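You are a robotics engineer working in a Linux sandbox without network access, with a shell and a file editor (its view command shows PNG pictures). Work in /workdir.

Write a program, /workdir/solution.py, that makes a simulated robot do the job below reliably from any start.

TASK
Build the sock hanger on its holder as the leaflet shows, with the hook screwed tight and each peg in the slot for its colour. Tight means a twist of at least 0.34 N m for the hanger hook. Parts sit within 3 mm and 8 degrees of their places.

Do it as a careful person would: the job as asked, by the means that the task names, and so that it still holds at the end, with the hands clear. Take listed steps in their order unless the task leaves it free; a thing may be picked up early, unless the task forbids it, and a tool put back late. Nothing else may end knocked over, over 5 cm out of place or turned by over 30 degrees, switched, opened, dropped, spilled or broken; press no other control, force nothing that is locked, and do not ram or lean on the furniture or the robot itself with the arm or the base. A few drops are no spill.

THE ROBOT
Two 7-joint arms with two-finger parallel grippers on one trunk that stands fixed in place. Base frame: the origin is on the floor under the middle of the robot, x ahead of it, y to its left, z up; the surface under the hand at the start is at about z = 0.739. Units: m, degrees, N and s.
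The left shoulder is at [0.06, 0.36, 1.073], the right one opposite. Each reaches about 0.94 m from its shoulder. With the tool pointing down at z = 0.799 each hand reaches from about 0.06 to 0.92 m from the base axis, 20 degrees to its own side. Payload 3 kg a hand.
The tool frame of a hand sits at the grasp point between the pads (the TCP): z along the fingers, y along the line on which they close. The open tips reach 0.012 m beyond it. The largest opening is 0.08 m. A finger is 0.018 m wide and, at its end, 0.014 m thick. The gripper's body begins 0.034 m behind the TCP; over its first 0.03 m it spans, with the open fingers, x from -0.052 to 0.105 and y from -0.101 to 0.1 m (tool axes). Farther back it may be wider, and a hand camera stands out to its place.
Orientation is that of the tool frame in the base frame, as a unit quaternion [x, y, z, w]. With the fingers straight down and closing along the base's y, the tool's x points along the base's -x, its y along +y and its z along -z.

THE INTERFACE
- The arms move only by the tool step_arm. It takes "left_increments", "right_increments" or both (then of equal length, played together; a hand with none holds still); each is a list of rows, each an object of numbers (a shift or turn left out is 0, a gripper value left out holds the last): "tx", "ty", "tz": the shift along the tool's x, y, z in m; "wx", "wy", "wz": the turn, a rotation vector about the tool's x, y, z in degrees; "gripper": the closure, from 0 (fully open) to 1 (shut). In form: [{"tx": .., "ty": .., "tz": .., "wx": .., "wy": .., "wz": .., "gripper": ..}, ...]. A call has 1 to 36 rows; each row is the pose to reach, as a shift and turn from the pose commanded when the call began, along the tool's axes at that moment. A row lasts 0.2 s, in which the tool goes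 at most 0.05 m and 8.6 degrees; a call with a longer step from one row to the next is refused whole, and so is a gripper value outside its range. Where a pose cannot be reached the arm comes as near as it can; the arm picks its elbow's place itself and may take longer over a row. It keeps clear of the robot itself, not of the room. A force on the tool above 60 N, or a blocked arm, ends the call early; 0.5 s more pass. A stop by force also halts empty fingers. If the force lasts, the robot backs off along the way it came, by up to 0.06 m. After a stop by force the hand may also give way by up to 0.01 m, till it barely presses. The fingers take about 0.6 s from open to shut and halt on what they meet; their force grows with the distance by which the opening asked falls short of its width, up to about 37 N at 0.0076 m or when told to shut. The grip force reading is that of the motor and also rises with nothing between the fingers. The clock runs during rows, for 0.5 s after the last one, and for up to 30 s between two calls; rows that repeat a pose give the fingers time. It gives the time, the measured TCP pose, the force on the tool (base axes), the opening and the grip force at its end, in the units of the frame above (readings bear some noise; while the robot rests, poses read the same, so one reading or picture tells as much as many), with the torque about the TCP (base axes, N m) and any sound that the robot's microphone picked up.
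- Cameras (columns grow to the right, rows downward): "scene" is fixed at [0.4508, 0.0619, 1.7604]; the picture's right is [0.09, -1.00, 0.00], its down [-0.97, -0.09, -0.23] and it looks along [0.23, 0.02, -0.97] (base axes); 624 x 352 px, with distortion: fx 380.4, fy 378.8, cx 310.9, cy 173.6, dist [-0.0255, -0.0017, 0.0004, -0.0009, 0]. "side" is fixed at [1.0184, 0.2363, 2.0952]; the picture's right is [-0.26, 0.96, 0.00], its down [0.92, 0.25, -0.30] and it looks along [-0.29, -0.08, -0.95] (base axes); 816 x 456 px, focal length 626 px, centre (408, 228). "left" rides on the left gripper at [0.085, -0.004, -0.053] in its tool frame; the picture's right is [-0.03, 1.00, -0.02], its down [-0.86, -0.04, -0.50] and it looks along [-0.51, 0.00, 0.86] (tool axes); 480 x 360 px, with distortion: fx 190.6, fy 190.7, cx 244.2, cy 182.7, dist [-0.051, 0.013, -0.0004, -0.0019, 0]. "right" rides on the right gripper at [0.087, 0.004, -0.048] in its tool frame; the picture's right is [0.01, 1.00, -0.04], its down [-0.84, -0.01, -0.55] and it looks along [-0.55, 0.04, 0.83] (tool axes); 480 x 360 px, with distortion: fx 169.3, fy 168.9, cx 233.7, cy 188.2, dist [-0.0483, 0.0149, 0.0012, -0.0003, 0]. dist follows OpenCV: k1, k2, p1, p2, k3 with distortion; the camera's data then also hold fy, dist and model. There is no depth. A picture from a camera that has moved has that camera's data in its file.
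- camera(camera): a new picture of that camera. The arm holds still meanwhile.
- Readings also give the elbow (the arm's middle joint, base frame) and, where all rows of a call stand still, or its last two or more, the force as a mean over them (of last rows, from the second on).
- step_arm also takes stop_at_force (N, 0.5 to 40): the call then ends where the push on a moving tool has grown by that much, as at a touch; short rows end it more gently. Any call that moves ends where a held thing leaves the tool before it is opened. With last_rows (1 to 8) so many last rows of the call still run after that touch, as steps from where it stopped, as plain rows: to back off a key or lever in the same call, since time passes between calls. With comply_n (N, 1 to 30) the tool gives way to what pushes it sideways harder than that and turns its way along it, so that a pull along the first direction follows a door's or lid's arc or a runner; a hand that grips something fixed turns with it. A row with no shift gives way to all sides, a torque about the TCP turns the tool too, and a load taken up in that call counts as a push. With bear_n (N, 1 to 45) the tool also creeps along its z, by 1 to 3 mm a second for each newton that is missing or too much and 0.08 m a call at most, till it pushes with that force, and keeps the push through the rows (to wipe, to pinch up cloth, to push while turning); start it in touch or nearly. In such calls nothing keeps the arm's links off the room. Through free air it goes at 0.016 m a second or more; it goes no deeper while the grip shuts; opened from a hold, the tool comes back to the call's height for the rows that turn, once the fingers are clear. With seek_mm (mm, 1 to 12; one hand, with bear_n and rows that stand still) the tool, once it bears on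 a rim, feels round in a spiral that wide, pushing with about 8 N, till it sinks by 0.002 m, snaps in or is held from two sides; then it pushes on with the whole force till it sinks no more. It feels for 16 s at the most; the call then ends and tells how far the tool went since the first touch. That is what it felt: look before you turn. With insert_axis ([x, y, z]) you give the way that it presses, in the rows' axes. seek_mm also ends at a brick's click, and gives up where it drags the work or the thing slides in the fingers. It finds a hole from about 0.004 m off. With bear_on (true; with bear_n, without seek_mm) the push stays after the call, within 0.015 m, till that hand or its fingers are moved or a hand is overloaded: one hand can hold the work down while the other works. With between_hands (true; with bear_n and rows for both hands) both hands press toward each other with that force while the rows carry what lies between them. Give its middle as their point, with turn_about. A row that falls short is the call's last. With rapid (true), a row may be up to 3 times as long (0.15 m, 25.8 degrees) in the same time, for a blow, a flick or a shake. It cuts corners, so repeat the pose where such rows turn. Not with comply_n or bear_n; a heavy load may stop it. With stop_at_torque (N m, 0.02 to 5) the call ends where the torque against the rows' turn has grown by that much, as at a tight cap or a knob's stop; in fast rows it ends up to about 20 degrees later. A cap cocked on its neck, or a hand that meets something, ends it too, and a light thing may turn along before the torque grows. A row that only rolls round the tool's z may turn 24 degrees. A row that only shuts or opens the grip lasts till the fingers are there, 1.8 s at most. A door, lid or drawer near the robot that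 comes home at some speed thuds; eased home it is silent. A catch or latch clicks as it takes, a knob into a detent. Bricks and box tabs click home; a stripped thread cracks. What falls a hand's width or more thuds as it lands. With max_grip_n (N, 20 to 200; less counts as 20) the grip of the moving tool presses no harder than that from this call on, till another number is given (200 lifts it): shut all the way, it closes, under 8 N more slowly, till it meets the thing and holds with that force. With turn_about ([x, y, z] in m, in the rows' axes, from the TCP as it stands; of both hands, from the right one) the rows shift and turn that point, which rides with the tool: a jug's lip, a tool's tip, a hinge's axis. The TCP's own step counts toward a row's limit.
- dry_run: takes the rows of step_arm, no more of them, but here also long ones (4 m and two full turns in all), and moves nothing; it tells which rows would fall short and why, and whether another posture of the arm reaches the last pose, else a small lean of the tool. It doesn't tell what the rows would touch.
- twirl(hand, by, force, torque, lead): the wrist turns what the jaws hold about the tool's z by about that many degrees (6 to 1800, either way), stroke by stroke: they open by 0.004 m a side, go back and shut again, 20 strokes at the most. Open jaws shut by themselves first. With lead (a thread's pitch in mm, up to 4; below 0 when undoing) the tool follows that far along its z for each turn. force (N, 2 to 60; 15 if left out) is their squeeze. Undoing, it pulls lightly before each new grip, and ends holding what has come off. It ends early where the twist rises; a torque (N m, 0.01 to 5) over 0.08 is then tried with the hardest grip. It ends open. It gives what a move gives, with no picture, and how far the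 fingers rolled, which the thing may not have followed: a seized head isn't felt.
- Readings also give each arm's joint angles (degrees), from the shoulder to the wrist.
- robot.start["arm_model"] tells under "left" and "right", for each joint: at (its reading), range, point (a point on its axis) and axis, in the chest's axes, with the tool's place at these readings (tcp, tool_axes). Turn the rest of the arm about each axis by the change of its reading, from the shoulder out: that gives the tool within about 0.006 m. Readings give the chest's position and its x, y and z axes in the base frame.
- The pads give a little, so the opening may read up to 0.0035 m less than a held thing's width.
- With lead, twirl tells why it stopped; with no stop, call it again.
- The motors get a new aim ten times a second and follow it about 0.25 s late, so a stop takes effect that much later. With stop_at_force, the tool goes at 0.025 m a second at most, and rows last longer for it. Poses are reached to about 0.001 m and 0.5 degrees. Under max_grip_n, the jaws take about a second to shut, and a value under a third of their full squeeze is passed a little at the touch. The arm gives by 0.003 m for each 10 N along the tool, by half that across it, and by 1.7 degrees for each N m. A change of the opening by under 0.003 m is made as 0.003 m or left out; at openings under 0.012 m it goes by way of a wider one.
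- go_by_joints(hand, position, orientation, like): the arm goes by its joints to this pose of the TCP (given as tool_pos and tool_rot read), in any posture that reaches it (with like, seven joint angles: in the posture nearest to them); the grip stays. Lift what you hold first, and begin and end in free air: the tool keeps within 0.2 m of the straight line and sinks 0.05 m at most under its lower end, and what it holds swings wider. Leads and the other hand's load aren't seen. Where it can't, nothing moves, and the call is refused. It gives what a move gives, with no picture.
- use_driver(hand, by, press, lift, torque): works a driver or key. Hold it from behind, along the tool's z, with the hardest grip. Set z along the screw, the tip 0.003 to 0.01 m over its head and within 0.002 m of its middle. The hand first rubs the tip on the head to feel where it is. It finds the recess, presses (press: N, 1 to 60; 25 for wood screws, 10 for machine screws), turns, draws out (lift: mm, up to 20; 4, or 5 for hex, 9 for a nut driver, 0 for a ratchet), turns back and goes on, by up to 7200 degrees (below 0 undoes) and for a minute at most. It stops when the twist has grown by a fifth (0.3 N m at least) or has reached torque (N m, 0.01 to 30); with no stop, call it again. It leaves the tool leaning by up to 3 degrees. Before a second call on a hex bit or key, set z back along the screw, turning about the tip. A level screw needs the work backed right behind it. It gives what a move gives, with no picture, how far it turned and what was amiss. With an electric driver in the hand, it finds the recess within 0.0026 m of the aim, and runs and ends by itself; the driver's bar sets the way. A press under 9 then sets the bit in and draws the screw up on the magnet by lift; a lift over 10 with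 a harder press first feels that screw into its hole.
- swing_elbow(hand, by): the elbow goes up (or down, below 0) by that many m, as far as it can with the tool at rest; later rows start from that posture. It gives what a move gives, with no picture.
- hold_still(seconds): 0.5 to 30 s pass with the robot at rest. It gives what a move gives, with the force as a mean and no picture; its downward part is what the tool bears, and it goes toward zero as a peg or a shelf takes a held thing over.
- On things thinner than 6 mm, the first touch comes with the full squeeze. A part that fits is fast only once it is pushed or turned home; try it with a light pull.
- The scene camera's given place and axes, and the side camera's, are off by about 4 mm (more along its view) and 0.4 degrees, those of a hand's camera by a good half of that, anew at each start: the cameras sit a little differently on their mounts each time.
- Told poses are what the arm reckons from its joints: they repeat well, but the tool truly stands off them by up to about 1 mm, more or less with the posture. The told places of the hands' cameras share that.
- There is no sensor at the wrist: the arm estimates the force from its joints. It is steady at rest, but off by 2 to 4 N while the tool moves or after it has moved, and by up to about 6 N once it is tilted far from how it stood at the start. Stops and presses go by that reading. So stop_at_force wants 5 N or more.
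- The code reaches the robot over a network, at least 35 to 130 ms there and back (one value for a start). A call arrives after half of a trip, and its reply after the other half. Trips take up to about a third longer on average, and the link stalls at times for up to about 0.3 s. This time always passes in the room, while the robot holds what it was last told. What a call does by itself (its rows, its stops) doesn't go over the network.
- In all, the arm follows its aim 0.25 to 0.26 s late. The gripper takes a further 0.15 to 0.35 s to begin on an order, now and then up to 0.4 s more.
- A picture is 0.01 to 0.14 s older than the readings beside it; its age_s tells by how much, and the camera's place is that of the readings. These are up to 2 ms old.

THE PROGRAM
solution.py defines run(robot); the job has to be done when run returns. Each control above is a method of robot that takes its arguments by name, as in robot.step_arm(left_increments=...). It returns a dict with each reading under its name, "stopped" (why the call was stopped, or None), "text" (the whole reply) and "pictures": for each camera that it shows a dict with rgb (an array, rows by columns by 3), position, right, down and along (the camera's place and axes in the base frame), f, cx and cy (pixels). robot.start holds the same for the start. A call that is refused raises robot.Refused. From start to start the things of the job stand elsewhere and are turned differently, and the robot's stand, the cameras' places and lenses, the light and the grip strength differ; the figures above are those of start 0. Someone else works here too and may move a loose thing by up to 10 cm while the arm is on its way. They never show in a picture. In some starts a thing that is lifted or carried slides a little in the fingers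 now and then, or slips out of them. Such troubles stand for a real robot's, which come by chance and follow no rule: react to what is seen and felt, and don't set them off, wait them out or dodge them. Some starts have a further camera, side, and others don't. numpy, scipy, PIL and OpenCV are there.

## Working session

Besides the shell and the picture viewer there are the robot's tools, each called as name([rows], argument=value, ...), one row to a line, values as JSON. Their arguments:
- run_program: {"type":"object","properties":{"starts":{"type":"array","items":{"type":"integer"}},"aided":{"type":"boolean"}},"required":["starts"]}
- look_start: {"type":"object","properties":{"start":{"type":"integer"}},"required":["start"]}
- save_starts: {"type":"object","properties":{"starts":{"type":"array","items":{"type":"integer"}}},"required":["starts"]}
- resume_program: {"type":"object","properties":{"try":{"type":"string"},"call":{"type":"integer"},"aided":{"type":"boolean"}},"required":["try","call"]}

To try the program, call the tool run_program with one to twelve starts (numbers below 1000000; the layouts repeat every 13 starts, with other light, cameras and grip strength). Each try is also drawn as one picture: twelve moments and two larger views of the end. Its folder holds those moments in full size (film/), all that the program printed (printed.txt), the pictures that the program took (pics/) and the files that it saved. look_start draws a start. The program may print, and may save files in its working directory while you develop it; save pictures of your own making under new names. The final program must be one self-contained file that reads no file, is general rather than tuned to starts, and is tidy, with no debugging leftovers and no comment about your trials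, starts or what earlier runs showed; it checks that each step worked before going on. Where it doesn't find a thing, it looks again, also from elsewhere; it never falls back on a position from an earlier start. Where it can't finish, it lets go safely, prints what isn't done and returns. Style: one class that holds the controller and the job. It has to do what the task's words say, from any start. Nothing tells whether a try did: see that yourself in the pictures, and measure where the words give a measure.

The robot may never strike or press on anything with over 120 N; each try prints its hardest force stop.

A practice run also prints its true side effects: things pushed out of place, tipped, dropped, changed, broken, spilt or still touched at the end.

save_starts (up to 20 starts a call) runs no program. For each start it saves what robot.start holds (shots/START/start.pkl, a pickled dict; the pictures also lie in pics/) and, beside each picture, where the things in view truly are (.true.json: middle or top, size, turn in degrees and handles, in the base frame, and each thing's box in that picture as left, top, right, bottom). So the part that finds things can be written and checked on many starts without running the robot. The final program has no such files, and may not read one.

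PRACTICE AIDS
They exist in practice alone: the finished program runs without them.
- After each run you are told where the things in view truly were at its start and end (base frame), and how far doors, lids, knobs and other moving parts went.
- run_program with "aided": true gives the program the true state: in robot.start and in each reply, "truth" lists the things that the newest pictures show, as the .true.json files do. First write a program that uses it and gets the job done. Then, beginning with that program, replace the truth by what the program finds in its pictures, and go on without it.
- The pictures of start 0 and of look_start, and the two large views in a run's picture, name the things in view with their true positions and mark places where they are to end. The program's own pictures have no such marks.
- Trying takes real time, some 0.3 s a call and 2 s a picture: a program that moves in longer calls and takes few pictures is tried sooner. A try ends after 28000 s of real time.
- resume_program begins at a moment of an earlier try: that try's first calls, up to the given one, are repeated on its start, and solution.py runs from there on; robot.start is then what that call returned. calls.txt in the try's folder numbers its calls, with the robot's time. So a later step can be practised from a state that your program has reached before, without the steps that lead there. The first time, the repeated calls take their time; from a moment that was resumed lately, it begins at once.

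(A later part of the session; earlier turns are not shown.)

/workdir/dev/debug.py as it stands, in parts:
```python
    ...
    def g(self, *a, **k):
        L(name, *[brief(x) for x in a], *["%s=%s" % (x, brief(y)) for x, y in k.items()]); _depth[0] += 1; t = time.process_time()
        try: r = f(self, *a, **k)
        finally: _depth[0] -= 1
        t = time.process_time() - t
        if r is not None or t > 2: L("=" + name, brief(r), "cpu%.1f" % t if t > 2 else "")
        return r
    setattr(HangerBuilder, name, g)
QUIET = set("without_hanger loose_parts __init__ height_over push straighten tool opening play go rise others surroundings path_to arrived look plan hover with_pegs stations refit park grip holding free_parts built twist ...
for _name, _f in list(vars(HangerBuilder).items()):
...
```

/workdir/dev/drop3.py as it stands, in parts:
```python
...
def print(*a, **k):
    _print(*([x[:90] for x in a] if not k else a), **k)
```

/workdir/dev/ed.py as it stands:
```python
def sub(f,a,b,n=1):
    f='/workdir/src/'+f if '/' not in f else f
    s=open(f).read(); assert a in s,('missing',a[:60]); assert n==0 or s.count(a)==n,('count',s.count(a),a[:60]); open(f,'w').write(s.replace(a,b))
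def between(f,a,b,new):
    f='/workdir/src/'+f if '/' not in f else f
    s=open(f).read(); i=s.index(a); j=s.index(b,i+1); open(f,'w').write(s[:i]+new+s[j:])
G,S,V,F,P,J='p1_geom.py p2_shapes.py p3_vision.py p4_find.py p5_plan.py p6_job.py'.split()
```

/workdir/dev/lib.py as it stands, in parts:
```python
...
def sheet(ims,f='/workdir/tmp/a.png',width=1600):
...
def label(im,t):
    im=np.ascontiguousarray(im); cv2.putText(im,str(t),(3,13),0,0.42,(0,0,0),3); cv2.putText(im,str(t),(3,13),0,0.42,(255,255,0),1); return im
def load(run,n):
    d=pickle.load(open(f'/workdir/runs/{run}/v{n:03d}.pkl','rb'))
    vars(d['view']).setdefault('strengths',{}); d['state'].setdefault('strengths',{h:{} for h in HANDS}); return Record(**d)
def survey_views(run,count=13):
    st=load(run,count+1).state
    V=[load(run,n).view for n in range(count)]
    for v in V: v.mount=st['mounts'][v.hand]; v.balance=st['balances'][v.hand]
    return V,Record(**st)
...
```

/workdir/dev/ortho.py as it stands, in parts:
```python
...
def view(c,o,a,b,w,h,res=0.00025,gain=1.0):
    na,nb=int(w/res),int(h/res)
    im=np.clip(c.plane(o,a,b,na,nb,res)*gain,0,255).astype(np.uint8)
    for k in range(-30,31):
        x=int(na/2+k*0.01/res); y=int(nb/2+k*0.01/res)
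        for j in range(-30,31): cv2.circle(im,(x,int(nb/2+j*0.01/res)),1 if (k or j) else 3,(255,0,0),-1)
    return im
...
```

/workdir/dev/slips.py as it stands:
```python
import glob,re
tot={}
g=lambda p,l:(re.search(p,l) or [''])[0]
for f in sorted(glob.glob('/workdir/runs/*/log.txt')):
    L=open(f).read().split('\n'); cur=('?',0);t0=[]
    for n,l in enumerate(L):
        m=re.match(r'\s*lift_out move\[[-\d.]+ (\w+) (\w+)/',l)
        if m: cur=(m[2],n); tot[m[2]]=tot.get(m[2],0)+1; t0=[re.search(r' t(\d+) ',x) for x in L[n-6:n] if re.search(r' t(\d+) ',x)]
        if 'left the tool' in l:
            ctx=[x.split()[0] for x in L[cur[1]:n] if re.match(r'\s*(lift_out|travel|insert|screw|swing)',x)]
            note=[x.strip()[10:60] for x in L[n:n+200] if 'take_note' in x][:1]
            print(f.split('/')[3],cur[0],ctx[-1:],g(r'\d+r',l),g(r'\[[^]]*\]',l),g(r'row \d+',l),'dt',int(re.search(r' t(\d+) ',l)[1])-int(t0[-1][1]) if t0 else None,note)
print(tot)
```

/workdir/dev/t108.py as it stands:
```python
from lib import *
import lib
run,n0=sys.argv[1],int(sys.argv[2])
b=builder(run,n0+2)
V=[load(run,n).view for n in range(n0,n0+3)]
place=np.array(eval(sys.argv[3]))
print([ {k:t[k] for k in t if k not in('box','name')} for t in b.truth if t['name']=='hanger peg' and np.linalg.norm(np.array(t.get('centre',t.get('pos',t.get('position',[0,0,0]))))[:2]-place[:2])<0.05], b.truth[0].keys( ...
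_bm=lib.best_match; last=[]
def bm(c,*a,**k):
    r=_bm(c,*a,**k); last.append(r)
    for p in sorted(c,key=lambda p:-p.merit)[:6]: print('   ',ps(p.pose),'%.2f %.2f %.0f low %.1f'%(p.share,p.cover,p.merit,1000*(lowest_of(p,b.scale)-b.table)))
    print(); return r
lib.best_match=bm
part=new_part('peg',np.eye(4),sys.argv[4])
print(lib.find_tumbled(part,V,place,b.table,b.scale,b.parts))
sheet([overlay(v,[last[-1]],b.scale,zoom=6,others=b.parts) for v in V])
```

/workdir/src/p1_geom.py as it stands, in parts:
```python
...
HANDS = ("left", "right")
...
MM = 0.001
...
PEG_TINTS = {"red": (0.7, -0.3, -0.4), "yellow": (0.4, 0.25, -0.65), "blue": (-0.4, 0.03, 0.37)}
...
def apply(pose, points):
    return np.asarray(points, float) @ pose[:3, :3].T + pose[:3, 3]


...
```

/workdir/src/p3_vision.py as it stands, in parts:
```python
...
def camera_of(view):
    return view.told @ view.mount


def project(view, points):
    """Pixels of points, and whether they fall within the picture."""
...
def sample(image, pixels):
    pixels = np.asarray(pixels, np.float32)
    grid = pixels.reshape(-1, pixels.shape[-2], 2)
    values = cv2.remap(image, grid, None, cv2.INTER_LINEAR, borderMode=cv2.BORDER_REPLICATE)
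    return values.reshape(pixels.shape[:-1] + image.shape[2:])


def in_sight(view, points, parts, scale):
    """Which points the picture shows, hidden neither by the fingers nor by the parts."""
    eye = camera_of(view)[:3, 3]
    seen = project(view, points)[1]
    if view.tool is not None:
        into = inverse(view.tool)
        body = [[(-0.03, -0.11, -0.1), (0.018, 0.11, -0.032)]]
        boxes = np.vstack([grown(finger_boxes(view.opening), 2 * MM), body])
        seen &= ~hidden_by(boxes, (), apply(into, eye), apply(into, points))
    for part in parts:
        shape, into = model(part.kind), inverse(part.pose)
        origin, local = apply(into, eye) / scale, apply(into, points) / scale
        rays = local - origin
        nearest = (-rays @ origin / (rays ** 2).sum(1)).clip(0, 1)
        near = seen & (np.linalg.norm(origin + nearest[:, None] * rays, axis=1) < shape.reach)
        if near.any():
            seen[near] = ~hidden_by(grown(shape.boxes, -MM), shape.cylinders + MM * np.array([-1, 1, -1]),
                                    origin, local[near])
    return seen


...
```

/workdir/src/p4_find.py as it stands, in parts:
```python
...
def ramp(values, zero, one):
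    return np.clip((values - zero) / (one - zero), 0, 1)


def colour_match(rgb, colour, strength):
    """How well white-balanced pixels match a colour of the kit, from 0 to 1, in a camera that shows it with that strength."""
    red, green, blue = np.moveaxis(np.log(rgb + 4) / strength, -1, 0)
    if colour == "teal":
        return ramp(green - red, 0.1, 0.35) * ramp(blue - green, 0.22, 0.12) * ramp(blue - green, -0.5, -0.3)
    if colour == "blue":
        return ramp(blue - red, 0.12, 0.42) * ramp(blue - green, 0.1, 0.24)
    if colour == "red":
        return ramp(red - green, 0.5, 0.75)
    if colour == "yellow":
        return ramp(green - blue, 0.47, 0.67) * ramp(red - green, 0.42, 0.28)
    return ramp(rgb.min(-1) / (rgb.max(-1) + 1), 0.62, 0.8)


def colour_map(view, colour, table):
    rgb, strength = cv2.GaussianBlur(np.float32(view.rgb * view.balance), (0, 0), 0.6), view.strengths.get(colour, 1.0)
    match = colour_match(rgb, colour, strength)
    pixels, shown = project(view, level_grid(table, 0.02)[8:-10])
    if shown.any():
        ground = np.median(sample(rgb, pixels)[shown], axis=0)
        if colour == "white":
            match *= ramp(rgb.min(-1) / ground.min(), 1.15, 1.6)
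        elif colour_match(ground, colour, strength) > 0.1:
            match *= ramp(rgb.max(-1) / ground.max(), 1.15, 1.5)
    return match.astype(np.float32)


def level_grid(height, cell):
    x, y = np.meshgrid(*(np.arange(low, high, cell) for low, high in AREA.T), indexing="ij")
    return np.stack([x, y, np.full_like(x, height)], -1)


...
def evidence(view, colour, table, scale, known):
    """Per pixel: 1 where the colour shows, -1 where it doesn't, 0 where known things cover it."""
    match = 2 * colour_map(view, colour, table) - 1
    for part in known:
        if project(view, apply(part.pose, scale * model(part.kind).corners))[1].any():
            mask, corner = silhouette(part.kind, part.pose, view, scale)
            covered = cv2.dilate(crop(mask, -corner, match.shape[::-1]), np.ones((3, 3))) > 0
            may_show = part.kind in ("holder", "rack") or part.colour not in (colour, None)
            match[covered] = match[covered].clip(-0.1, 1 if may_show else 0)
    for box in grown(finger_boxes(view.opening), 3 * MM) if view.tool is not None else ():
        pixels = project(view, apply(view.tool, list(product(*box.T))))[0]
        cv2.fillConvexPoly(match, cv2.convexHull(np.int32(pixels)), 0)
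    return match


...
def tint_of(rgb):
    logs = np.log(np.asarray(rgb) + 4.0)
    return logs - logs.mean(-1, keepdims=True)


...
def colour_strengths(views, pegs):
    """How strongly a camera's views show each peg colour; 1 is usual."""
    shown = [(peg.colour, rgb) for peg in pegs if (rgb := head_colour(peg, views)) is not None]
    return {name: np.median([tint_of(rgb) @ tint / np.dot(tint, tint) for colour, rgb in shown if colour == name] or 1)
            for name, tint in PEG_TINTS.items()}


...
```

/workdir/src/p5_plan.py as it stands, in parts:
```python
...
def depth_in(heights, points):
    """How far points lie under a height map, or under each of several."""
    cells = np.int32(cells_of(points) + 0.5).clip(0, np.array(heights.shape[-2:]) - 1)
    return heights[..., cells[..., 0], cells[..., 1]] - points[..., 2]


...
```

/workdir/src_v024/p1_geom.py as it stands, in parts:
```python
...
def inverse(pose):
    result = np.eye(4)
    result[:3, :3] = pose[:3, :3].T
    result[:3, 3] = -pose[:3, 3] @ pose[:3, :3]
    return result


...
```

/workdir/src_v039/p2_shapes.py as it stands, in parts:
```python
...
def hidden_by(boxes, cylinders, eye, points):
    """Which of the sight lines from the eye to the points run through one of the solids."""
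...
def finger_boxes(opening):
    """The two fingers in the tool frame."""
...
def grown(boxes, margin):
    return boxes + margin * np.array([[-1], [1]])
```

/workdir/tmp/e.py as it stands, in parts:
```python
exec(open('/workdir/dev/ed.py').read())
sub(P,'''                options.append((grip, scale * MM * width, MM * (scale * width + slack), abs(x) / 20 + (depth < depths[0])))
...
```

```bash
cd /workdir; python - <<'E'
exec(open('/workdir/dev/ed.py').read())
between(V,'''    eye = camera_of(view)[:3, 3]
    seen = project''','    for part in parts:\n        shape, into','''    eye, into = camera_of(view)[:3, 3], inverse(view.tool)
    hand = np.vstack([grown(finger_boxes(view.opening), 2 * MM), [[(-0.03, -0.11, -0.1), (0.018, 0.11, -0.032)]]])
    seen = project(view, points)[1] & ~hidden_by(hand, (), apply(into, eye), apply(into, points))
''')
sub(F,' if view.tool is not None else ()','')
E
cd dev; cat > col2.py <<'E'
from lib import *
cases=pickle.load(open('../tmp/col.pkl','rb'))
for k in sorted(cases,key=lambda k:k['colour']):
    k=Record(**k); t=np.array(PEG_TINTS[k.colour]); s=tint_of(k.head)@t/(t@t)
    print(k.run,k.colour[0],k.hand[0],'%.2f |'%s,*['%.2f'%colour_match(x,k.colour,s).mean() for x in (k.on,k.wood,k.rest)])
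E
OMP_NUM_THREADS=1 python col2.py; sed -i 's/^place=/VV,st=survey_views(run)\nfor v in V: v.strengths=colour_strengths([w for w in VV if w.hand==v.hand],[p for p in st.parts if p.kind=="peg"])\nprint(V[0].strengths)\nplace=/' t108.py; rm ../tmp/a.png; OMP_NUM_THREADS=1 python t108.py 042_start108 44 "(0.754,-0.082,0.8116)" yellow
```

```text
032_start63 b r 0.86 | 0.82 0.00 0.00
038_start90 b r 0.98 | 0.86 0.00 0.00
039_start102 b l 0.89 | 0.95 0.00 0.00
042_start110 b r 0.92 | 0.80 0.00 0.00
042_start111 b r 1.07 | 0.71 0.00 0.00
042_start111 b l 0.74 | 0.92 0.00 0.00
042_start112 b l 0.62 | 0.88 0.00 0.00
042_start112 b r 0.74 | 0.94 0.00 0.00
042_start110 r r 1.06 | 0.89 0.00 0.00
042_start111 r r 0.95 | 0.86 0.00 0.00
042_start112 r r 0.98 | 0.69 0.00 0.00
042_start112 r l 1.02 | 0.92 0.00 0.00
038_start101 y r 1.10 | 0.98 0.01 0.01
039_start103 y r 1.15 | 0.93 0.05 0.00
041_start113 y r 1.37 | 0.91 0.04 0.00
041_start116 y r 0.97 | 0.92 0.02 0.00
042_start109 y r 1.13 | 0.94 0.06 0.00
042_start109 y l 1.02 | 0.96 0.04 0.00
042_start110 y l 1.18 | 0.85 0.13 0.00
042_start111 y l 1.24 | 1.00 0.03 0.01
042_start111 y r 1.17 | 0.97 0.02 0.01
042_start112 y r 1.08 | 0.83 0.00 0.00
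042_start113 y r 1.36 | 0.88 0.03 0.00
042_start114 y r 1.12 | 0.80 0.00 0.00
042_start115 y r 0.89 | 0.85 0.01 0.00
{'red': np.float64(0.7460979300725159), 'yellow': np.float64(0.8000648286161924), 'blue': np.float64(0.6937225654917039)}
[{'centre': [0.753, -0.083, 0.777], 'size': [0.019, 0.019, 0.084], 'yaw': 177.0, 'tilt': 0, 'foot_top_z': [0.735, 0.819]}] dict_keys(['name', 'centre', 'size', 'yaw', 'tilt', 'foot_top_z'])
    (753.6 -83.7 807.6|y-3.9 t0.5) 0.96 0.81 392848 low -0.0
    (753.6 -83.7 807.6|y-4.8 t0.5) 0.95 0.81 384820 low -0.0
    (753.6 -83.7 807.7|y-5.4 t0.5) 0.95 0.81 384550 low 0.0
    (753.6 -83.7 807.6|y-4.8 t0.5) 0.95 0.81 384533 low -0.0
    (753.6 -83.7 807.6|y175.2 t0.5) 0.95 0.81 384533 low -0.0
    (753.6 -83.7 807.6|y175.1 t0.5) 0.95 0.81 383021 low -0.0

    (753.6 -83.7 807.7|y174.6 t0.5) 0.95 0.81 384550 low -0.0
    (753.6 -83.7 807.7|y-5.4 t0.5) 0.95 0.81 384550 low -0.0
    (753.6 -83.7 807.6|y-4.8 t0.5) 0.95 0.81 384533 low -0.0
    (753.6 -83.7 807.6|y175.2 t0.5) 0.95 0.81 384533 low -0.0
    (753.7 -83.6 807.7|y2.6 t0.9) 0.93 0.81 369095 low -0.0
    (753.7 -83.6 807.7|y-177.4 t0.9) 0.93 0.81 369095 low -0.0

    (753.6 -83.7 807.6|y175.2 t0.5) 0.95 0.81 384533 low -0.0

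    (753.6 -83.7 807.6|y175.2 t0.5) 0.95 0.81 384533 low -0.0
    (753.6 -83.7 807.6|y-4.8 t0.5) 0.95 0.81 384533 low -0.0
    (753.6 -83.8 807.7|y-101.1 t0.2) 0.79 0.78 236011 low 0.1
    (753.6 -83.8 807.7|y78.9 t0.2) 0.79 0.78 236011 low 0.1

    (753.6 -83.7 807.6|y175.2 t0.5) 0.95 0.81 384533 low -0.0

[[-0.9965 -0.0835  0.      0.7536]
 [ 0.0835 -0.9965  0.     -0.0837]
 [ 0.      0.      1.      0.8076]
 [ 0.      0.      0.      1.    ]]
```

```bash
cd /workdir/dev; OMP_NUM_THREADS=1 python - <<'E'
from lib import *
import os
runs=sorted(os.path.basename(r) for r in glob.glob('/workdir/runs/04[12]*')+glob.glob('/workdir/runs/03[2489]*')+glob.glob('/workdir/runs/02*'))
seen=set()
for run in runs:
    if run[4:] in seen: continue
    try: V,st=survey_views(run)
    except Exception as e: continue
    pegs=[p for p in st.parts if p.kind=='peg']
    if len(pegs)!=12: continue
    seen.add(run[4:]); out=[]
    for hand in HANDS:
        vs=[v for v in V if v.hand==hand]; s=colour_strengths(vs,pegs)
        for v in vs: v.strengths=s
        for c in PEG_TINTS:
            f=[]
            for v in vs[:4]:
                m=evidence(v,c,st.table,st.scale,st.parts); g=level_grid(st.table,0.005).reshape(-1,3); g=g[depth_in(st.ground,g*(1,1,0))>0]
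                px,sh=project(v,g); f.append((sample(m,px)[sh]>0).mean())
            if max(f)>0.01: out.append('%s %s %.2f: %.3f'%(hand,c,s[c],max(f)))
    if out: print(run,out)
print(len(seen))
E
```

```text
020_start5 ['left yellow 1.05: 0.018', 'right yellow 0.94: 0.049']
020_start7 ['left yellow 1.03: 0.017', 'right yellow 1.18: 0.012']
020_start9 ['left yellow 1.13: 0.013', 'right yellow 1.08: 0.050']
023_start12 ['left yellow 0.97: 0.017']
023_start17 ['right yellow 1.30: 0.018']
023_start20 ['right yellow 1.46: 0.015']
023_start23 ['right yellow 1.49: 0.025']
024_start0 ['left yellow 1.25: 0.012', 'right yellow 1.39: 0.030']
025_start27 ['right yellow 1.42: 0.070']
025_start29 ['left yellow 0.72: 0.022']
028_start33 ['right yellow 1.03: 0.019']
028_start37 ['right yellow 1.21: 0.010']
032_start64 ['left yellow 1.03: 0.036', 'right yellow 1.20: 0.046']
032_start66 ['right yellow 1.28: 0.023']
034_start78 ['right yellow 1.23: 0.011']
034_start83 ['left yellow 1.09: 0.037']
034_start85 ['left yellow 0.86: 0.137', 'right yellow 1.34: 0.180']
034_start86 ['right yellow 1.11: 0.010']
034_start89 ['left yellow 1.06: 0.027']
038_start96 ['right yellow 1.16: 0.020']
038_start98 ['right yellow 1.13: 0.025']
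038_start99 ['left yellow 0.88: 0.021']
039_start103 ['right yellow 1.14: 0.012']
041_start110 ['left yellow 1.21: 0.020', 'right yellow 1.23: 0.013']
041_start111 ['right yellow 1.17: 0.011']
041_start113 ['right yellow 1.39: 0.014']
78
```

```bash
cd /workdir/dev; rm -f ../tmp/a.png; OMP_NUM_THREADS=1 python - <<'E'
from lib import *
ims=[]
for run,hand in (('034_start85','right'),('034_start85','left'),('025_start27','right'),('020_start9','right')):
    V,st=survey_views(run); pegs=[p for p in st.parts if p.kind=='peg']
    vs=[v for v in V if v.hand==hand]; s=colour_strengths(vs,pegs)
    v=vs[3]; v.strengths=s
    m=colour_map(v,'yellow',st.table)
    rgb=cv2.GaussianBlur(np.float32(v.rgb*v.balance),(0,0),0.6); r,g,b=np.moveaxis(np.log(rgb+4),-1,0)
    px,sh=project(v,level_grid(st.table,0.02)[8:-10]); gr=np.median(sample(rgb,px)[sh],0); print(run,s['yellow'],gr,-np.diff(np.log(gr+4))/s['yellow'],colour_match(gr,'yellow',s['yellow']))
    old=ramp(g-b,0.5,0.75)*ramp(r-g,0.36,0.22)
    ims+=[cv2.resize(x[::-1,::-1].copy(),None,fx=.6,fy=.6) for x in (v.rgb,np.uint8(255*np.dstack([m]*3)),np.uint8(255*np.dstack([old]*3)))]
sheet(ims,width=1760)
E
```

```text
034_start85 1.3389612795318584 [79.9342 62.8643 32.1617] [0.1698 0.4591] 0.0
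034_start85 0.8576185891107124 [81.9311 70.9395 45.8633] [0.1596 0.475 ] 0.025147740113385934
025_start27 1.4244592252926562 [93.4197 70.1902 63.2584] [0.1912 0.0689] 0.0
020_start9 1.0760154719567012 [98.1455 76.3544 64.1276] [0.223  0.1534] 0.0
```

View /workdir/tmp/a.png

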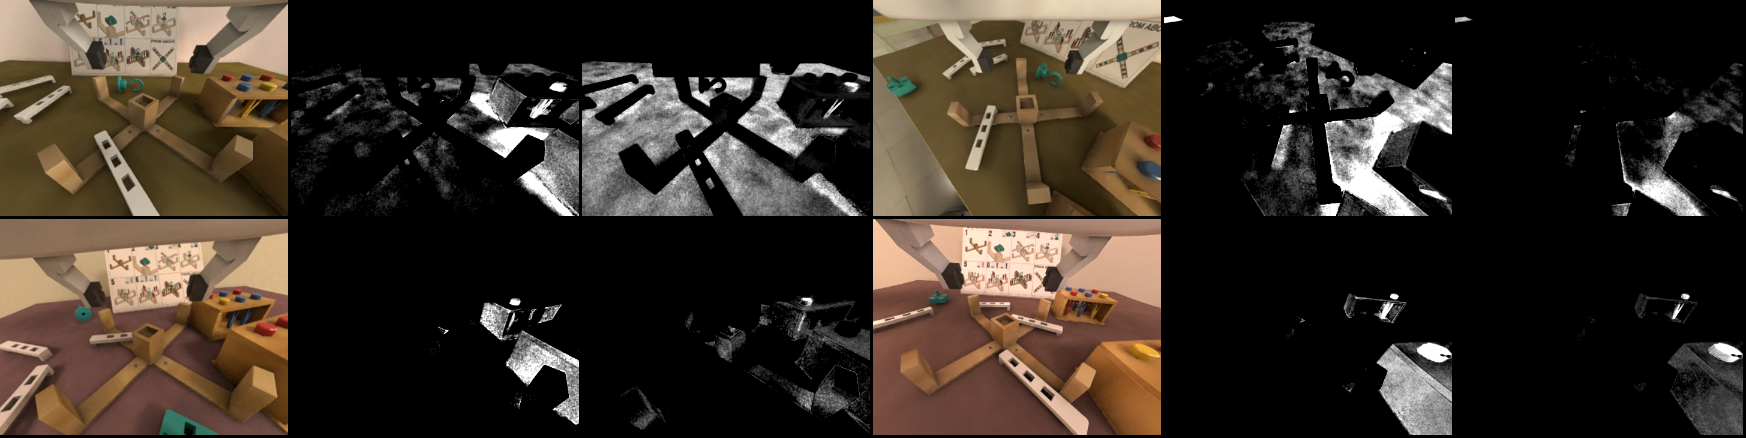

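```bash
cd /workdir; python - <<'E'
exec(open('/workdir/dev/ed.py').read())
sub(F,'ramp(red - green, 0.42, 0.28)','ramp(red - green, 0.35, 0.23)')
sub(F,'elif colour_match(ground, colour, strength) > 0.1:','elif colour_match(ground, colour, 0.75 * strength if colour == "yellow" else strength) > 0.1:')
E
cd dev; OMP_NUM_THREADS=1 python col2.py | grep " y "; cd ..; dev/ln 042_start115 820 900 170 | grep -v "^ #\|travel"; grep -n "take_note" runs/042_start115/log.txt | head -3;  cd dev; rm -f ../tmp/a.png; OMP_NUM_THREADS=1 python - <<'E'
from lib import *
ims=[]
for n in list(range(43,48))+[70,71,72]:
    v=load('042_start115',n).view
    ims.append(label(v.rgb[::-1,::-1].copy(),n))
sheet(ims,width=1950)
E
```

```text
038_start101 y r 1.10 | 0.97 0.01 0.01
039_start103 y r 1.15 | 0.84 0.02 0.00
041_start113 y r 1.37 | 0.91 0.02 0.00
041_start116 y r 0.97 | 0.92 0.01 0.00
042_start109 y r 1.13 | 0.93 0.04 0.00
042_start109 y l 1.02 | 0.96 0.04 0.00
042_start110 y l 1.18 | 0.83 0.10 0.00
042_start111 y l 1.24 | 0.99 0.03 0.01
042_start111 y r 1.17 | 0.96 0.02 0.01
042_start112 y r 1.08 | 0.81 0.00 0.00
042_start113 y r 1.36 | 0.88 0.02 0.00
042_start114 y r 1.12 | 0.78 0.00 0.00
042_start115 y r 0.89 | 0.77 0.00 0.00
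 =deliver False 
 search peg/yellow(773.0 -33.9 910.6|y44.0 t0.3)
 look_at [ 0.773 -0.0339 0.7406] 0.3 -70
 PIC 43 right
 look_at [ 0.773 -0.0339 0.7406] 0.3 70
 PIC 44 right
 overview 0
 PIC 45 right
 PIC 46 right
 PIC 47 left
 PIC 48 left
 PIC 49 left
 =overview [view45,view46,view47,view48,view49] 
 look_at [ 0.706 -0.148 0.7466] 0.16 -110
 PIC 50 right
 look_at [ 0.706 -0.148 0.7466] 0.16 0
 PIC 51 right
 look_at [ 0.706 -0.148 0.7466] 0.16 110
 PIC 52 right
 overview 1
 PIC 53 right
 PIC 54 right
 PIC 55 left
1179:    take_note peg/yellow(708.1 -148.5 749.9|y-3.6 t86.0) view75
1301:    take_note peg/yellow(708.0 -148.6 750.2|y-137.1 t85.6) view89
1393:    take_note peg/yellow(708.1 -148.4 749.9|y37.7 t85.5) view102
```

View /workdir/tmp/a.png

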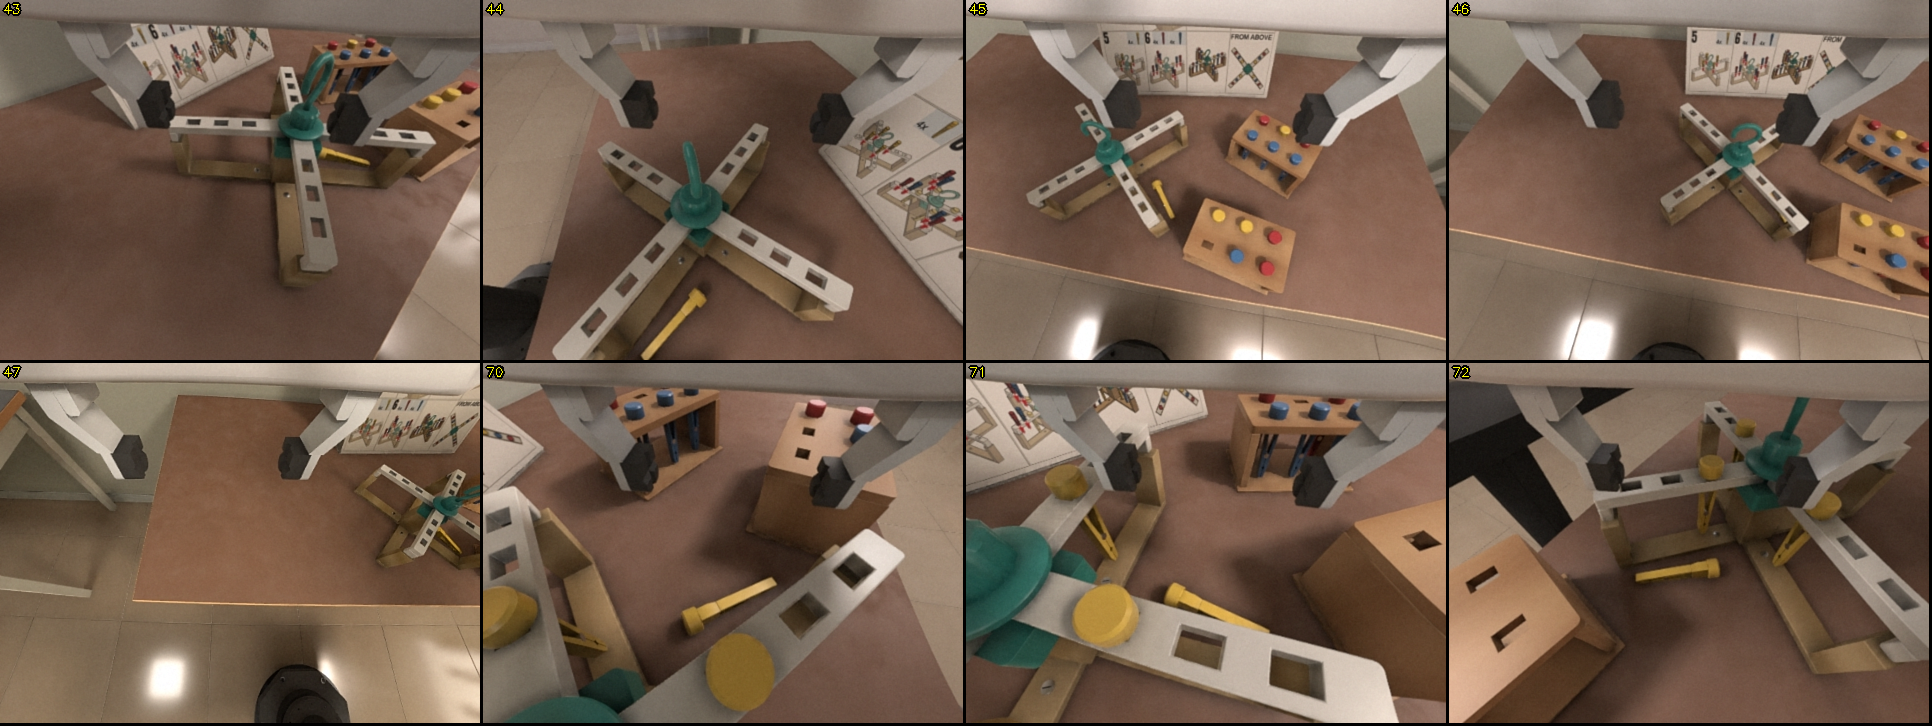

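```bash
cd /workdir/dev; sed -n 1,60p sim.py; sed -n 20,88p ../src/p1_geom.py
```

```text
"""teleport simulation of the planner: sim.py STEPS RUN... | sim.py STEPS rand FIRST COUNT"""
from lib import *
def prepared(run):
    N=len(glob.glob(f'/workdir/runs/{run}/v*.pkl'))
    for n in range(13,N):
        b=builder(run,n)
        if b.ground is not None: break
    b.ground=table_top(b.parts,b.holder.pose[:3,3],b.scale)
    return b
def random_layout(seed):
    r=np.random.default_rng(seed); U=r.uniform
    b=HangerBuilder.__new__(HangerBuilder); b.table=U(.728,.75); b.scale=U(.96,1.04); b.failed_moves=[]; b.lost=[]
    F=shift((U(.69,.75),U(-.11,.17),b.table))@turn(Z,U(-8,8))
    b.holder=new_part('holder',F@turn(Z,45+U(-8,8)))
    b.leaflet=new_part('leaflet',F@shift((U(.19,.3),U(0,.1),0))@turn(Z,U(-4,4))@turn(Y,30))
    b.parts=[b.holder,b.leaflet]
    def free(p,m=1):
        pts=apply(p.pose,b.scale*part_points(p.kind)); return depth_in(relief(b.parts,b.table,b.scale)[m],pts).max()<0.5*MM
    for dx,yaw in ((.11,U(-35,35)),(-.09,U(-15,15))):
        for k in range(99):
            p=new_part('rack',F@shift((dx+U(-.03,.03),U(-.29,-.19),0))@turn(Z,90+yaw))
            if free(p): break
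        b.parts+=[p]+[new_part('peg',pl,c,p) for pl,c in zip(rack_places(p.pose,b.scale),r.permutation(list(PEG_TINTS)*2))]
    for kind in ['hub','hook']+['arm']*4:
        rest=[x for x in rests(kind) if (x[2,2]>.999 if kind!='hook' else abs(x[2,0])>.9)]
        while True:
            p=new_part(kind,F@shift((U(-.19,.2),U(-.09,.44),0))@turn(Z,U(0,360))@scaled(rest[r.integers(len(rest))],b.scale),'white' if kind=='arm' else 'teal')
            if free(p,0) and apply(inverse(F)@p.pose,part_points(kind))[:,0].min()>-.21 and np.linalg.norm(middle_of(p,1)[:2]-SHOULDER[:2])<0.87: break
        b.parts.append(p)
    b.ground=np.zeros(np.int32(cells_of(AREA[1])),np.uint8)
    cv2.fillConvexPoly(b.ground,cv2.convexHull(np.int32(cells_of(apply(F,[(x,y,0) for x in (-.17,.3) for y in (-.58,.58)]))[:,::-1])),1)
    return b
def play(b,last=3,verbose=True):
    steps=b.lay_out(['yellow','blue','red']); b.seats=sum(steps,[]); out=[]; t=time.time(); ok=True
    for seats in steps[:last]:
        for _ in range(12):
            empty=[s for s in seats if s.part is None]
            if not empty: break
            m=b.next_move(empty)
            if m is None: break
            w=b.way_out(m.part,b.others(m.part)); m.part.pose=pose_of(m.place); m.part.carrier=None
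            if m.place.on is not None:
                m.place.part=m.part
                if m.part.kind=='peg': m.part.carrier=m.place.on.part
            out.append('%s%s%s%.0f%s'%(m.part.kind[:2],m.hand[0].upper(),'~' if m.rough else '',m.cost,('' if hasattr(m.place,'name') else '>')+('x' if w.any() else '')))
        if any(s.part is None for s in seats):
            ok=False; out.append('FAIL '+' '.join(ps(p.pose) for p in b.others(*[s.part for s in b.seats]) if p.kind in ('hub','arm','hook'))); break
    print(' '.join(out),'[%.0fs]'%(time.time()-t),flush=True); return ok
def topview(b,extra=(),tool=None,opening=0.03,t=''):
    h=relief(b.parts+list(extra),b.table,b.scale)[0]-b.table
    im=cv2.applyColorMap(np.uint8(np.clip(h/0.12,0,1)*255),cv2.COLORMAP_TURBO)[...,::-1].copy(); im[h<1e-3]=40; im[(h<1e-3)&(b.ground==0)]=0
    for s in (1,-1):
        for r in (796,880): cv2.circle(im,tuple(np.int32(cells_of(SHOULDER*(1,s,1))[::-1]).tolist()),r,(90,90,160))
    if tool is not None:
        p,sp,_=hand_points(); p=apply(tool,p+np.outer(sp*opening,Y))
        for c in np.int32(cells_of(p)): cv2.circle(im,(int(c[1]),int(c[0])),1,(255,255,255),-1)
    return label(cv2.resize(im[60:660][::-1,::-1],None,fx=.27,fy=.27,interpolation=cv2.INTER_AREA),t)
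if __name__=='__main__':
    if sys.argv[2]=='rand':
        for s in range(int(sys.argv[3]),int(sys.argv[3])+int(sys.argv[4])):
SIDES = {"left": 1, "right": -1}
X, Y, Z = np.eye(3)
MM = 0.001
FULL_OPENING = 0.08
PIXEL_OFFSET = 0.5
TABLE_HEIGHT = 0.739
TABLE_SIDES = np.array(list(product((-0.07, 0.2), (-0.57, 0.57), [0])))
AREA = np.array([[0.40, -0.70], [1.20, 0.76]])

SHOULDER = np.array([0.06, 0.36, 1.073])
UPPER_ARM, FOREARM, WRIST_OFFSET, WRIST_BACK = 0.3266, 0.3928, 0.088, 0.207
ROLL_MIDDLE, ROLL_RANGE = -45.0, 164.0

# Boxes round the gripper's body, its camera and the wrist, in mm in the tool frame.
HAND_FRONT = [((-19, -101, -50), (19, 101, -34)), ((-52, -28, -80), (-19, 28, -35)),
              ((62, -24, -80), (108, 24, -33))]
HAND_BACK = [((-26, -102, -75), (26, 102, -55)), ((-32, -104, -106), (32, 104, -75)),
             ((30, -24, -110), (108, 24, -80)), ((-52, -52, -250), (52, 52, -106))]
MARGIN_COSTS = {1: np.inf, 3: 6.0, 6: 2.0, 12: 0.7}
REGRIP_COST = 6.0
ROUGH_COST = 45.0
MOST_MOVES = 60
MOST_DEAD_ENDS = 6
DRAG_HEIGHT = 10 * MM
DROOP = 20.0
HANGER_LIFT = 0.09
ROOM_TO_REACH = 0.15
CLEAR_HEIGHT = 0.14

GIVE_PER_NEWTON = 0.45 * MM
PUSH_FIT_LENGTH = 27 * MM
PUSH_FIT_FORCE = 48.0
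PROBES = MM * np.array([(0, 0), (0, 1.7), (0, -1.7), (0, 3.4), (0, -3.4), (7, 0), (-7, 0), (0, 5), (0, -5)])
SOCKET_PLAY = 2.85
THREAD_LEAD = 1.7 * MM
TIGHT_TWIST = 0.6
TIP_EDGE = MM * np.array([7, 0, 11.5])
CAMERA_IN_TOOL = np.array([0.085, 0.0, -0.05])
PARKED = np.array([0.55, 0.66, 1.06])
PARKED_JOINTS = [-31, 5, 0, 113, 0, 61, -31]
OVERVIEW = (("right", 0.62, -0.25), ("right", 0.60, 0.0), ("left", 0.62, 0.42), ("left", 0.62, 0.2), ("left", 0.60, 0.0))

# Sizes of the kit in mm; one common scale factor is measured at every start.
SIZE = Record(
    socket=41.63, socket_hole=27.79, socket_top=62.5, socket_depth=15.0,
    strip_width=28.37, strip_top=6.8,
    post_in=139.0, post_out=154.17, post_width=28.33, post_top=67.1,
    hub=51.63, hub_bottom=11.5, hub_top=29.45, spigot=26.8, stud=10.8, stud_top=53.0,
    hub_corner=4.34, hub_hole=10.1, hub_hole_at=17.12,
    arm_length=140.94, arm_width=21.07, arm_bottom=13.4, arm_top=22.55, foot=11.5,
    tenon=9.64, tenon_at=-64.73, arm_seat=17.15,
    slot_length=16.67, slot_width=10.81, slot_first=-22.82, slot_pitch=32.37,
    rack_length=148.7, rack_width=91.7, rack_top=78.5, rack_board=7.0,
    rack_pitch=43.75, rack_row=45.8,
    head=19.3, head_height=10.6, neck=10.0, neck_width=15.2, neck_thickness=9.6,
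    legs=15.5, legs_width=13.3, legs_thickness=8.4, jaws=56.0, jaws_width=9.0, peg_length=72.0, peg_tip=6.2,
    flange=50.8, flange_top=4.4, boss=28.9, boss_top=21.5,
    wire=7.2, ring=18.75, ring_at=54.5, ring_from=-33.7, stem_top=29.4,
    sheet_width=405.0, sheet_height=330.0, sheet_lean=30.0,
)
MIDDLE = {"hub": (0, 0, 19), "arm": (0, 0, 16), "hook": (0, 0, 16), "peg": (0, 0, -18)}
SYMMETRY = {"hub": 4, "arm": 1, "hook": 1, "peg": 2, "holder": 4, "rack": 2}
SPINE = {"hub": [(0, 0, 6), (0, 0, 26), (0, 0, 46)], "arm": [(x, 0, 18) for x in range(-63, 64, 21)],
         "hook": [(0, 0, 14), (18, 0, 54), (0, 0, 73), (-18, 0, 54)], "peg": [(0, 0, z) for z in range(6, -70, -18)]}
PLAN_VIEW = MM * np.array([0, -150, 62])
PEG_TINTS = {"red": (0.7, -0.3, -0.4), "yellow": (0.4, 0.25, -0.65), "blue": (-0.4, 0.03, 0.37)}


# ---------------------------------------------------------------------------- geometry
```

```bash
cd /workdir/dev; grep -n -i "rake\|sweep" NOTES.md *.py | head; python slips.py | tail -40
```

```text
020_start7 hub ['travel'] 15r [740.8 115.4 831.7] row 15 dt 7 ['hub/teal(630.5 80.5 770.9|y157.2 t132.3) view30']
023_start20 ? ['travel'] 1r [903.1 171.3 762. ] row 1 dt None ['hook/teal(709.5 558.4 758.8|y-18.8 t107.5) view28']
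023_start20 peg ['lift_out'] 8r [ 642.6 -158.3  878.4] row 6 dt 2 ['peg/yellow(641.6 -158.9 809.7|y19.5 t0.0) view61']
023_start23 arm ['travel'] 20r [706.8 124.1 886.6] row 12 dt 4 ['arm/white(717.9 138.8 748.4|y-75.6 t0.0) view44']
023_start24 peg ['travel'] 12r [ 770.9 -292.7  947.7] row 7 dt 84 ['peg/blue(694.2 -295.6 749.5|y3.3 t85.3) view77']
025_start24 arm ['travel'] 20r [588.3  79.8 789.4] row 1 dt 2 ['arm/white(588.8 47.2 739.2|y-89.8 t0.0) view30']
026_start24 arm ['travel'] 16r [670.6 -78.  859.1] row 4 dt 3 []
028_start24 peg ['lift_out'] 8r [ 814.  -384.4  887.1] row 6 dt 1 ['peg/yellow(815.0 -383.9 817.4|y81.1 t0.0) view59']
029_start12 hook ['travel'] 3r [691.4 238.9 833.4] row 3 dt 116 []
030_start12 arm ['travel'] 20r [594.5 224.9 893.7] row 4 dt 3 ['arm/white(611.1 230.3 758.4|y-65.5 t179.2) view27']
030_start2 arm ['lift_out'] 3r [547.9 277.2 786.5] row 3 dt 2 ['arm/white(571.1 257.7 739.1|y-39.1 t0.0) view29']
032_start63 peg ['travel'] 20r [ 783.8 -209.6  951.8] row 12 dt 5 ['peg/blue(844.4 -246.8 750.5|y45.8 t85.5) view73']
033_start72 arm ['lift_out'] 3r [757.2 355.1 777.2] row 3 dt 1 ['arm/white(793.5 354.7 742.2|y-0.5 t89.5) view38']
034_start78 arm ['travel'] 20r [671.3 287.  887.2] row 11 dt 4 ['arm/white(704.1 297.5 761.0|y-58.0 t179.0) view29']
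034_start87 peg ['lift_out'] 8r [ 564.6 -266.   901.2] row 8 dt 2 ['peg/yellow(563.0 -265.3 805.7|y-94.3 t0.0) view66']
034_start89 arm ['travel'] 11r [837.9 -76.7 802.5] row 1 dt 2 ['arm/white(870.3 -63.9 740.4|y15.0 t0.0) view24']
036_start85 arm ['travel'] 15r [777.2 240.  881.6] row 9 dt 4 ['arm/white(792.1 281.2 743.5|y41.7 t90.7) view32']
036_start85 arm ['travel'] 20r [830.1 290.5 860.5] row 3 dt 2 ['arm/white(814.0 259.3 755.3|y40.4 t179.4) view46']
038_start100 peg ['lift_out'] 8r [ 563.1 -265.2  887.6] row 7 dt 1 ['peg/yellow(563.3 -265.7 806.9|y162.4 t0.0) view61']
038_start101 arm ['travel'] 14r [703.3  91.6 899.6] row 8 dt 3 ['arm/white(694.2 175.2 756.6|y62.7 t89.6) view38']
038_start101 peg ['travel'] 13r [ 658.8 -143.6  959.9] row 7 dt 4 ['peg/yellow(645.9 -167.1 755.5|y134.1 t85.7) view75']
038_start90 peg ['travel'] 10r [700.7 -86.7 950. ] row 8 dt 5 ['peg/blue(817.8 -128.6 745.8|y-62.9 t86.0) view78']
038_start97 arm ['lift_out'] 3r [564.7 281.2 782.1] row 3 dt 1 ['arm/white(561.8 297.7 734.7|y98.4 t0.0) view35']
039_start107 arm ['travel'] 16r [718.2 129.3 900.4] row 10 dt 4 ['arm/white(711.5 187.9 758.4|y20.3 t176.3) view23']
041_start109 peg ['lift_out'] 8r [ 693.1 -255.3  879.7] row 4 dt 1 ['peg/yellow(693.0 -254.8 822.5|y97.5 t0.0) view73']
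042_start110 hook ['lift_out'] 3r [657.1 353.3 797.4] row 3 dt 2 ['hook/teal(721.6 334.1 761.0|y-87.6 t107.5) view38']
042_start110 peg ['lift_out'] 8r [ 585.3 -115.4  869.4] row 4 dt 2 ['peg/blue(586.0 -116.0 813.8|y-158.7 t0.0) view122']
042_start110 peg ['lift_out'] 3r [ 701.2 -452.8  778.5] row 3 dt 1 ['peg/red(709.5 -451.3 745.0|y-2.4 t86.0) view183']
{'hub': 212, 'arm': 770, 'hook': 296, 'peg': 1423}
```

```bash
cd /workdir; cp -r src src_v043; sed -i 's/QUIET = set("without_hanger/QUIET = set("follow_rack without_hanger/' dev/debug.py; (cat src/p*.py dev/debug.py dev/drop3.py; echo 'SEED=0') > solution.py; python -c "import solution"; sed -n 70,120p dev/debug.py | cut -c1-220
```

```text
        def f(**k):
            d = getattr(s.r, name)(**k); s.n += 1
            if name == "camera": s.truth = d.get("truth"); return d
            if name == "dry_run": L("#%d dry" % s.n, d["text"][:150]); return d
            hs = [h for h in HANDS if h + "_increments" in k or k.get("hand") == h]
            for h in hs:
                rows = k.get(h + "_increments", [{}]); o = {a: b for a, b in k.items() if "increments" not in a}
                L("#%d %s %s %dr" % (s.n, name if name != "step_arm" else "", h[0], len(rows)), "g%.0f" % (80 - 80 * rows[-1]["gripper"]) if "gripper" in rows[-1] else "", o or "",
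                  (1000 * np.array(d[h + "_tool_pos"])).round(1), "F", d[h + "_ft_force"], "Tz", d[h + "_wrist_torque"][2], "w%.1f/%.0f" % (1000 * d[h + "_grip_width"], d[h + "_gripper_force"]),
                  "q", np.int32(d[h + "_joint angles"]), "t%.0f" % d["time_s"], ("STOP " + d["stopped"]) if d["stopped"] else "",
                  {a: b for a, b in d.items() if a not in s.start and "mean force" not in a and a != "truth" and "joints allow" not in a} or "")
            return d
        return f
def run(robot):
    b = _B[0] = HangerBuilder(Proxy(robot))
    try: b.work()
    except Exception: L(traceback.format_exc()); print(traceback.format_exc()[-200:])
def restore(self, run, n):
    d = pickle.load(open("/workdir/runs/%s/v%03d.pkl" % (run, n), "rb"))
    if "state" in d:
        self.__dict__.update(d["state"])
        for p in self.parts:
            if not hasattr(p, "carrier"): p.carrier = p.rack
        return
    v = d["view"]; self.parts, self.scale, self.table = d["parts"], d["scale"], d["table"]
    self.mounts[v.hand][:] = v.mount; self.balances[v.hand][:] = v.balance; self.holder = self.parts[0]
```

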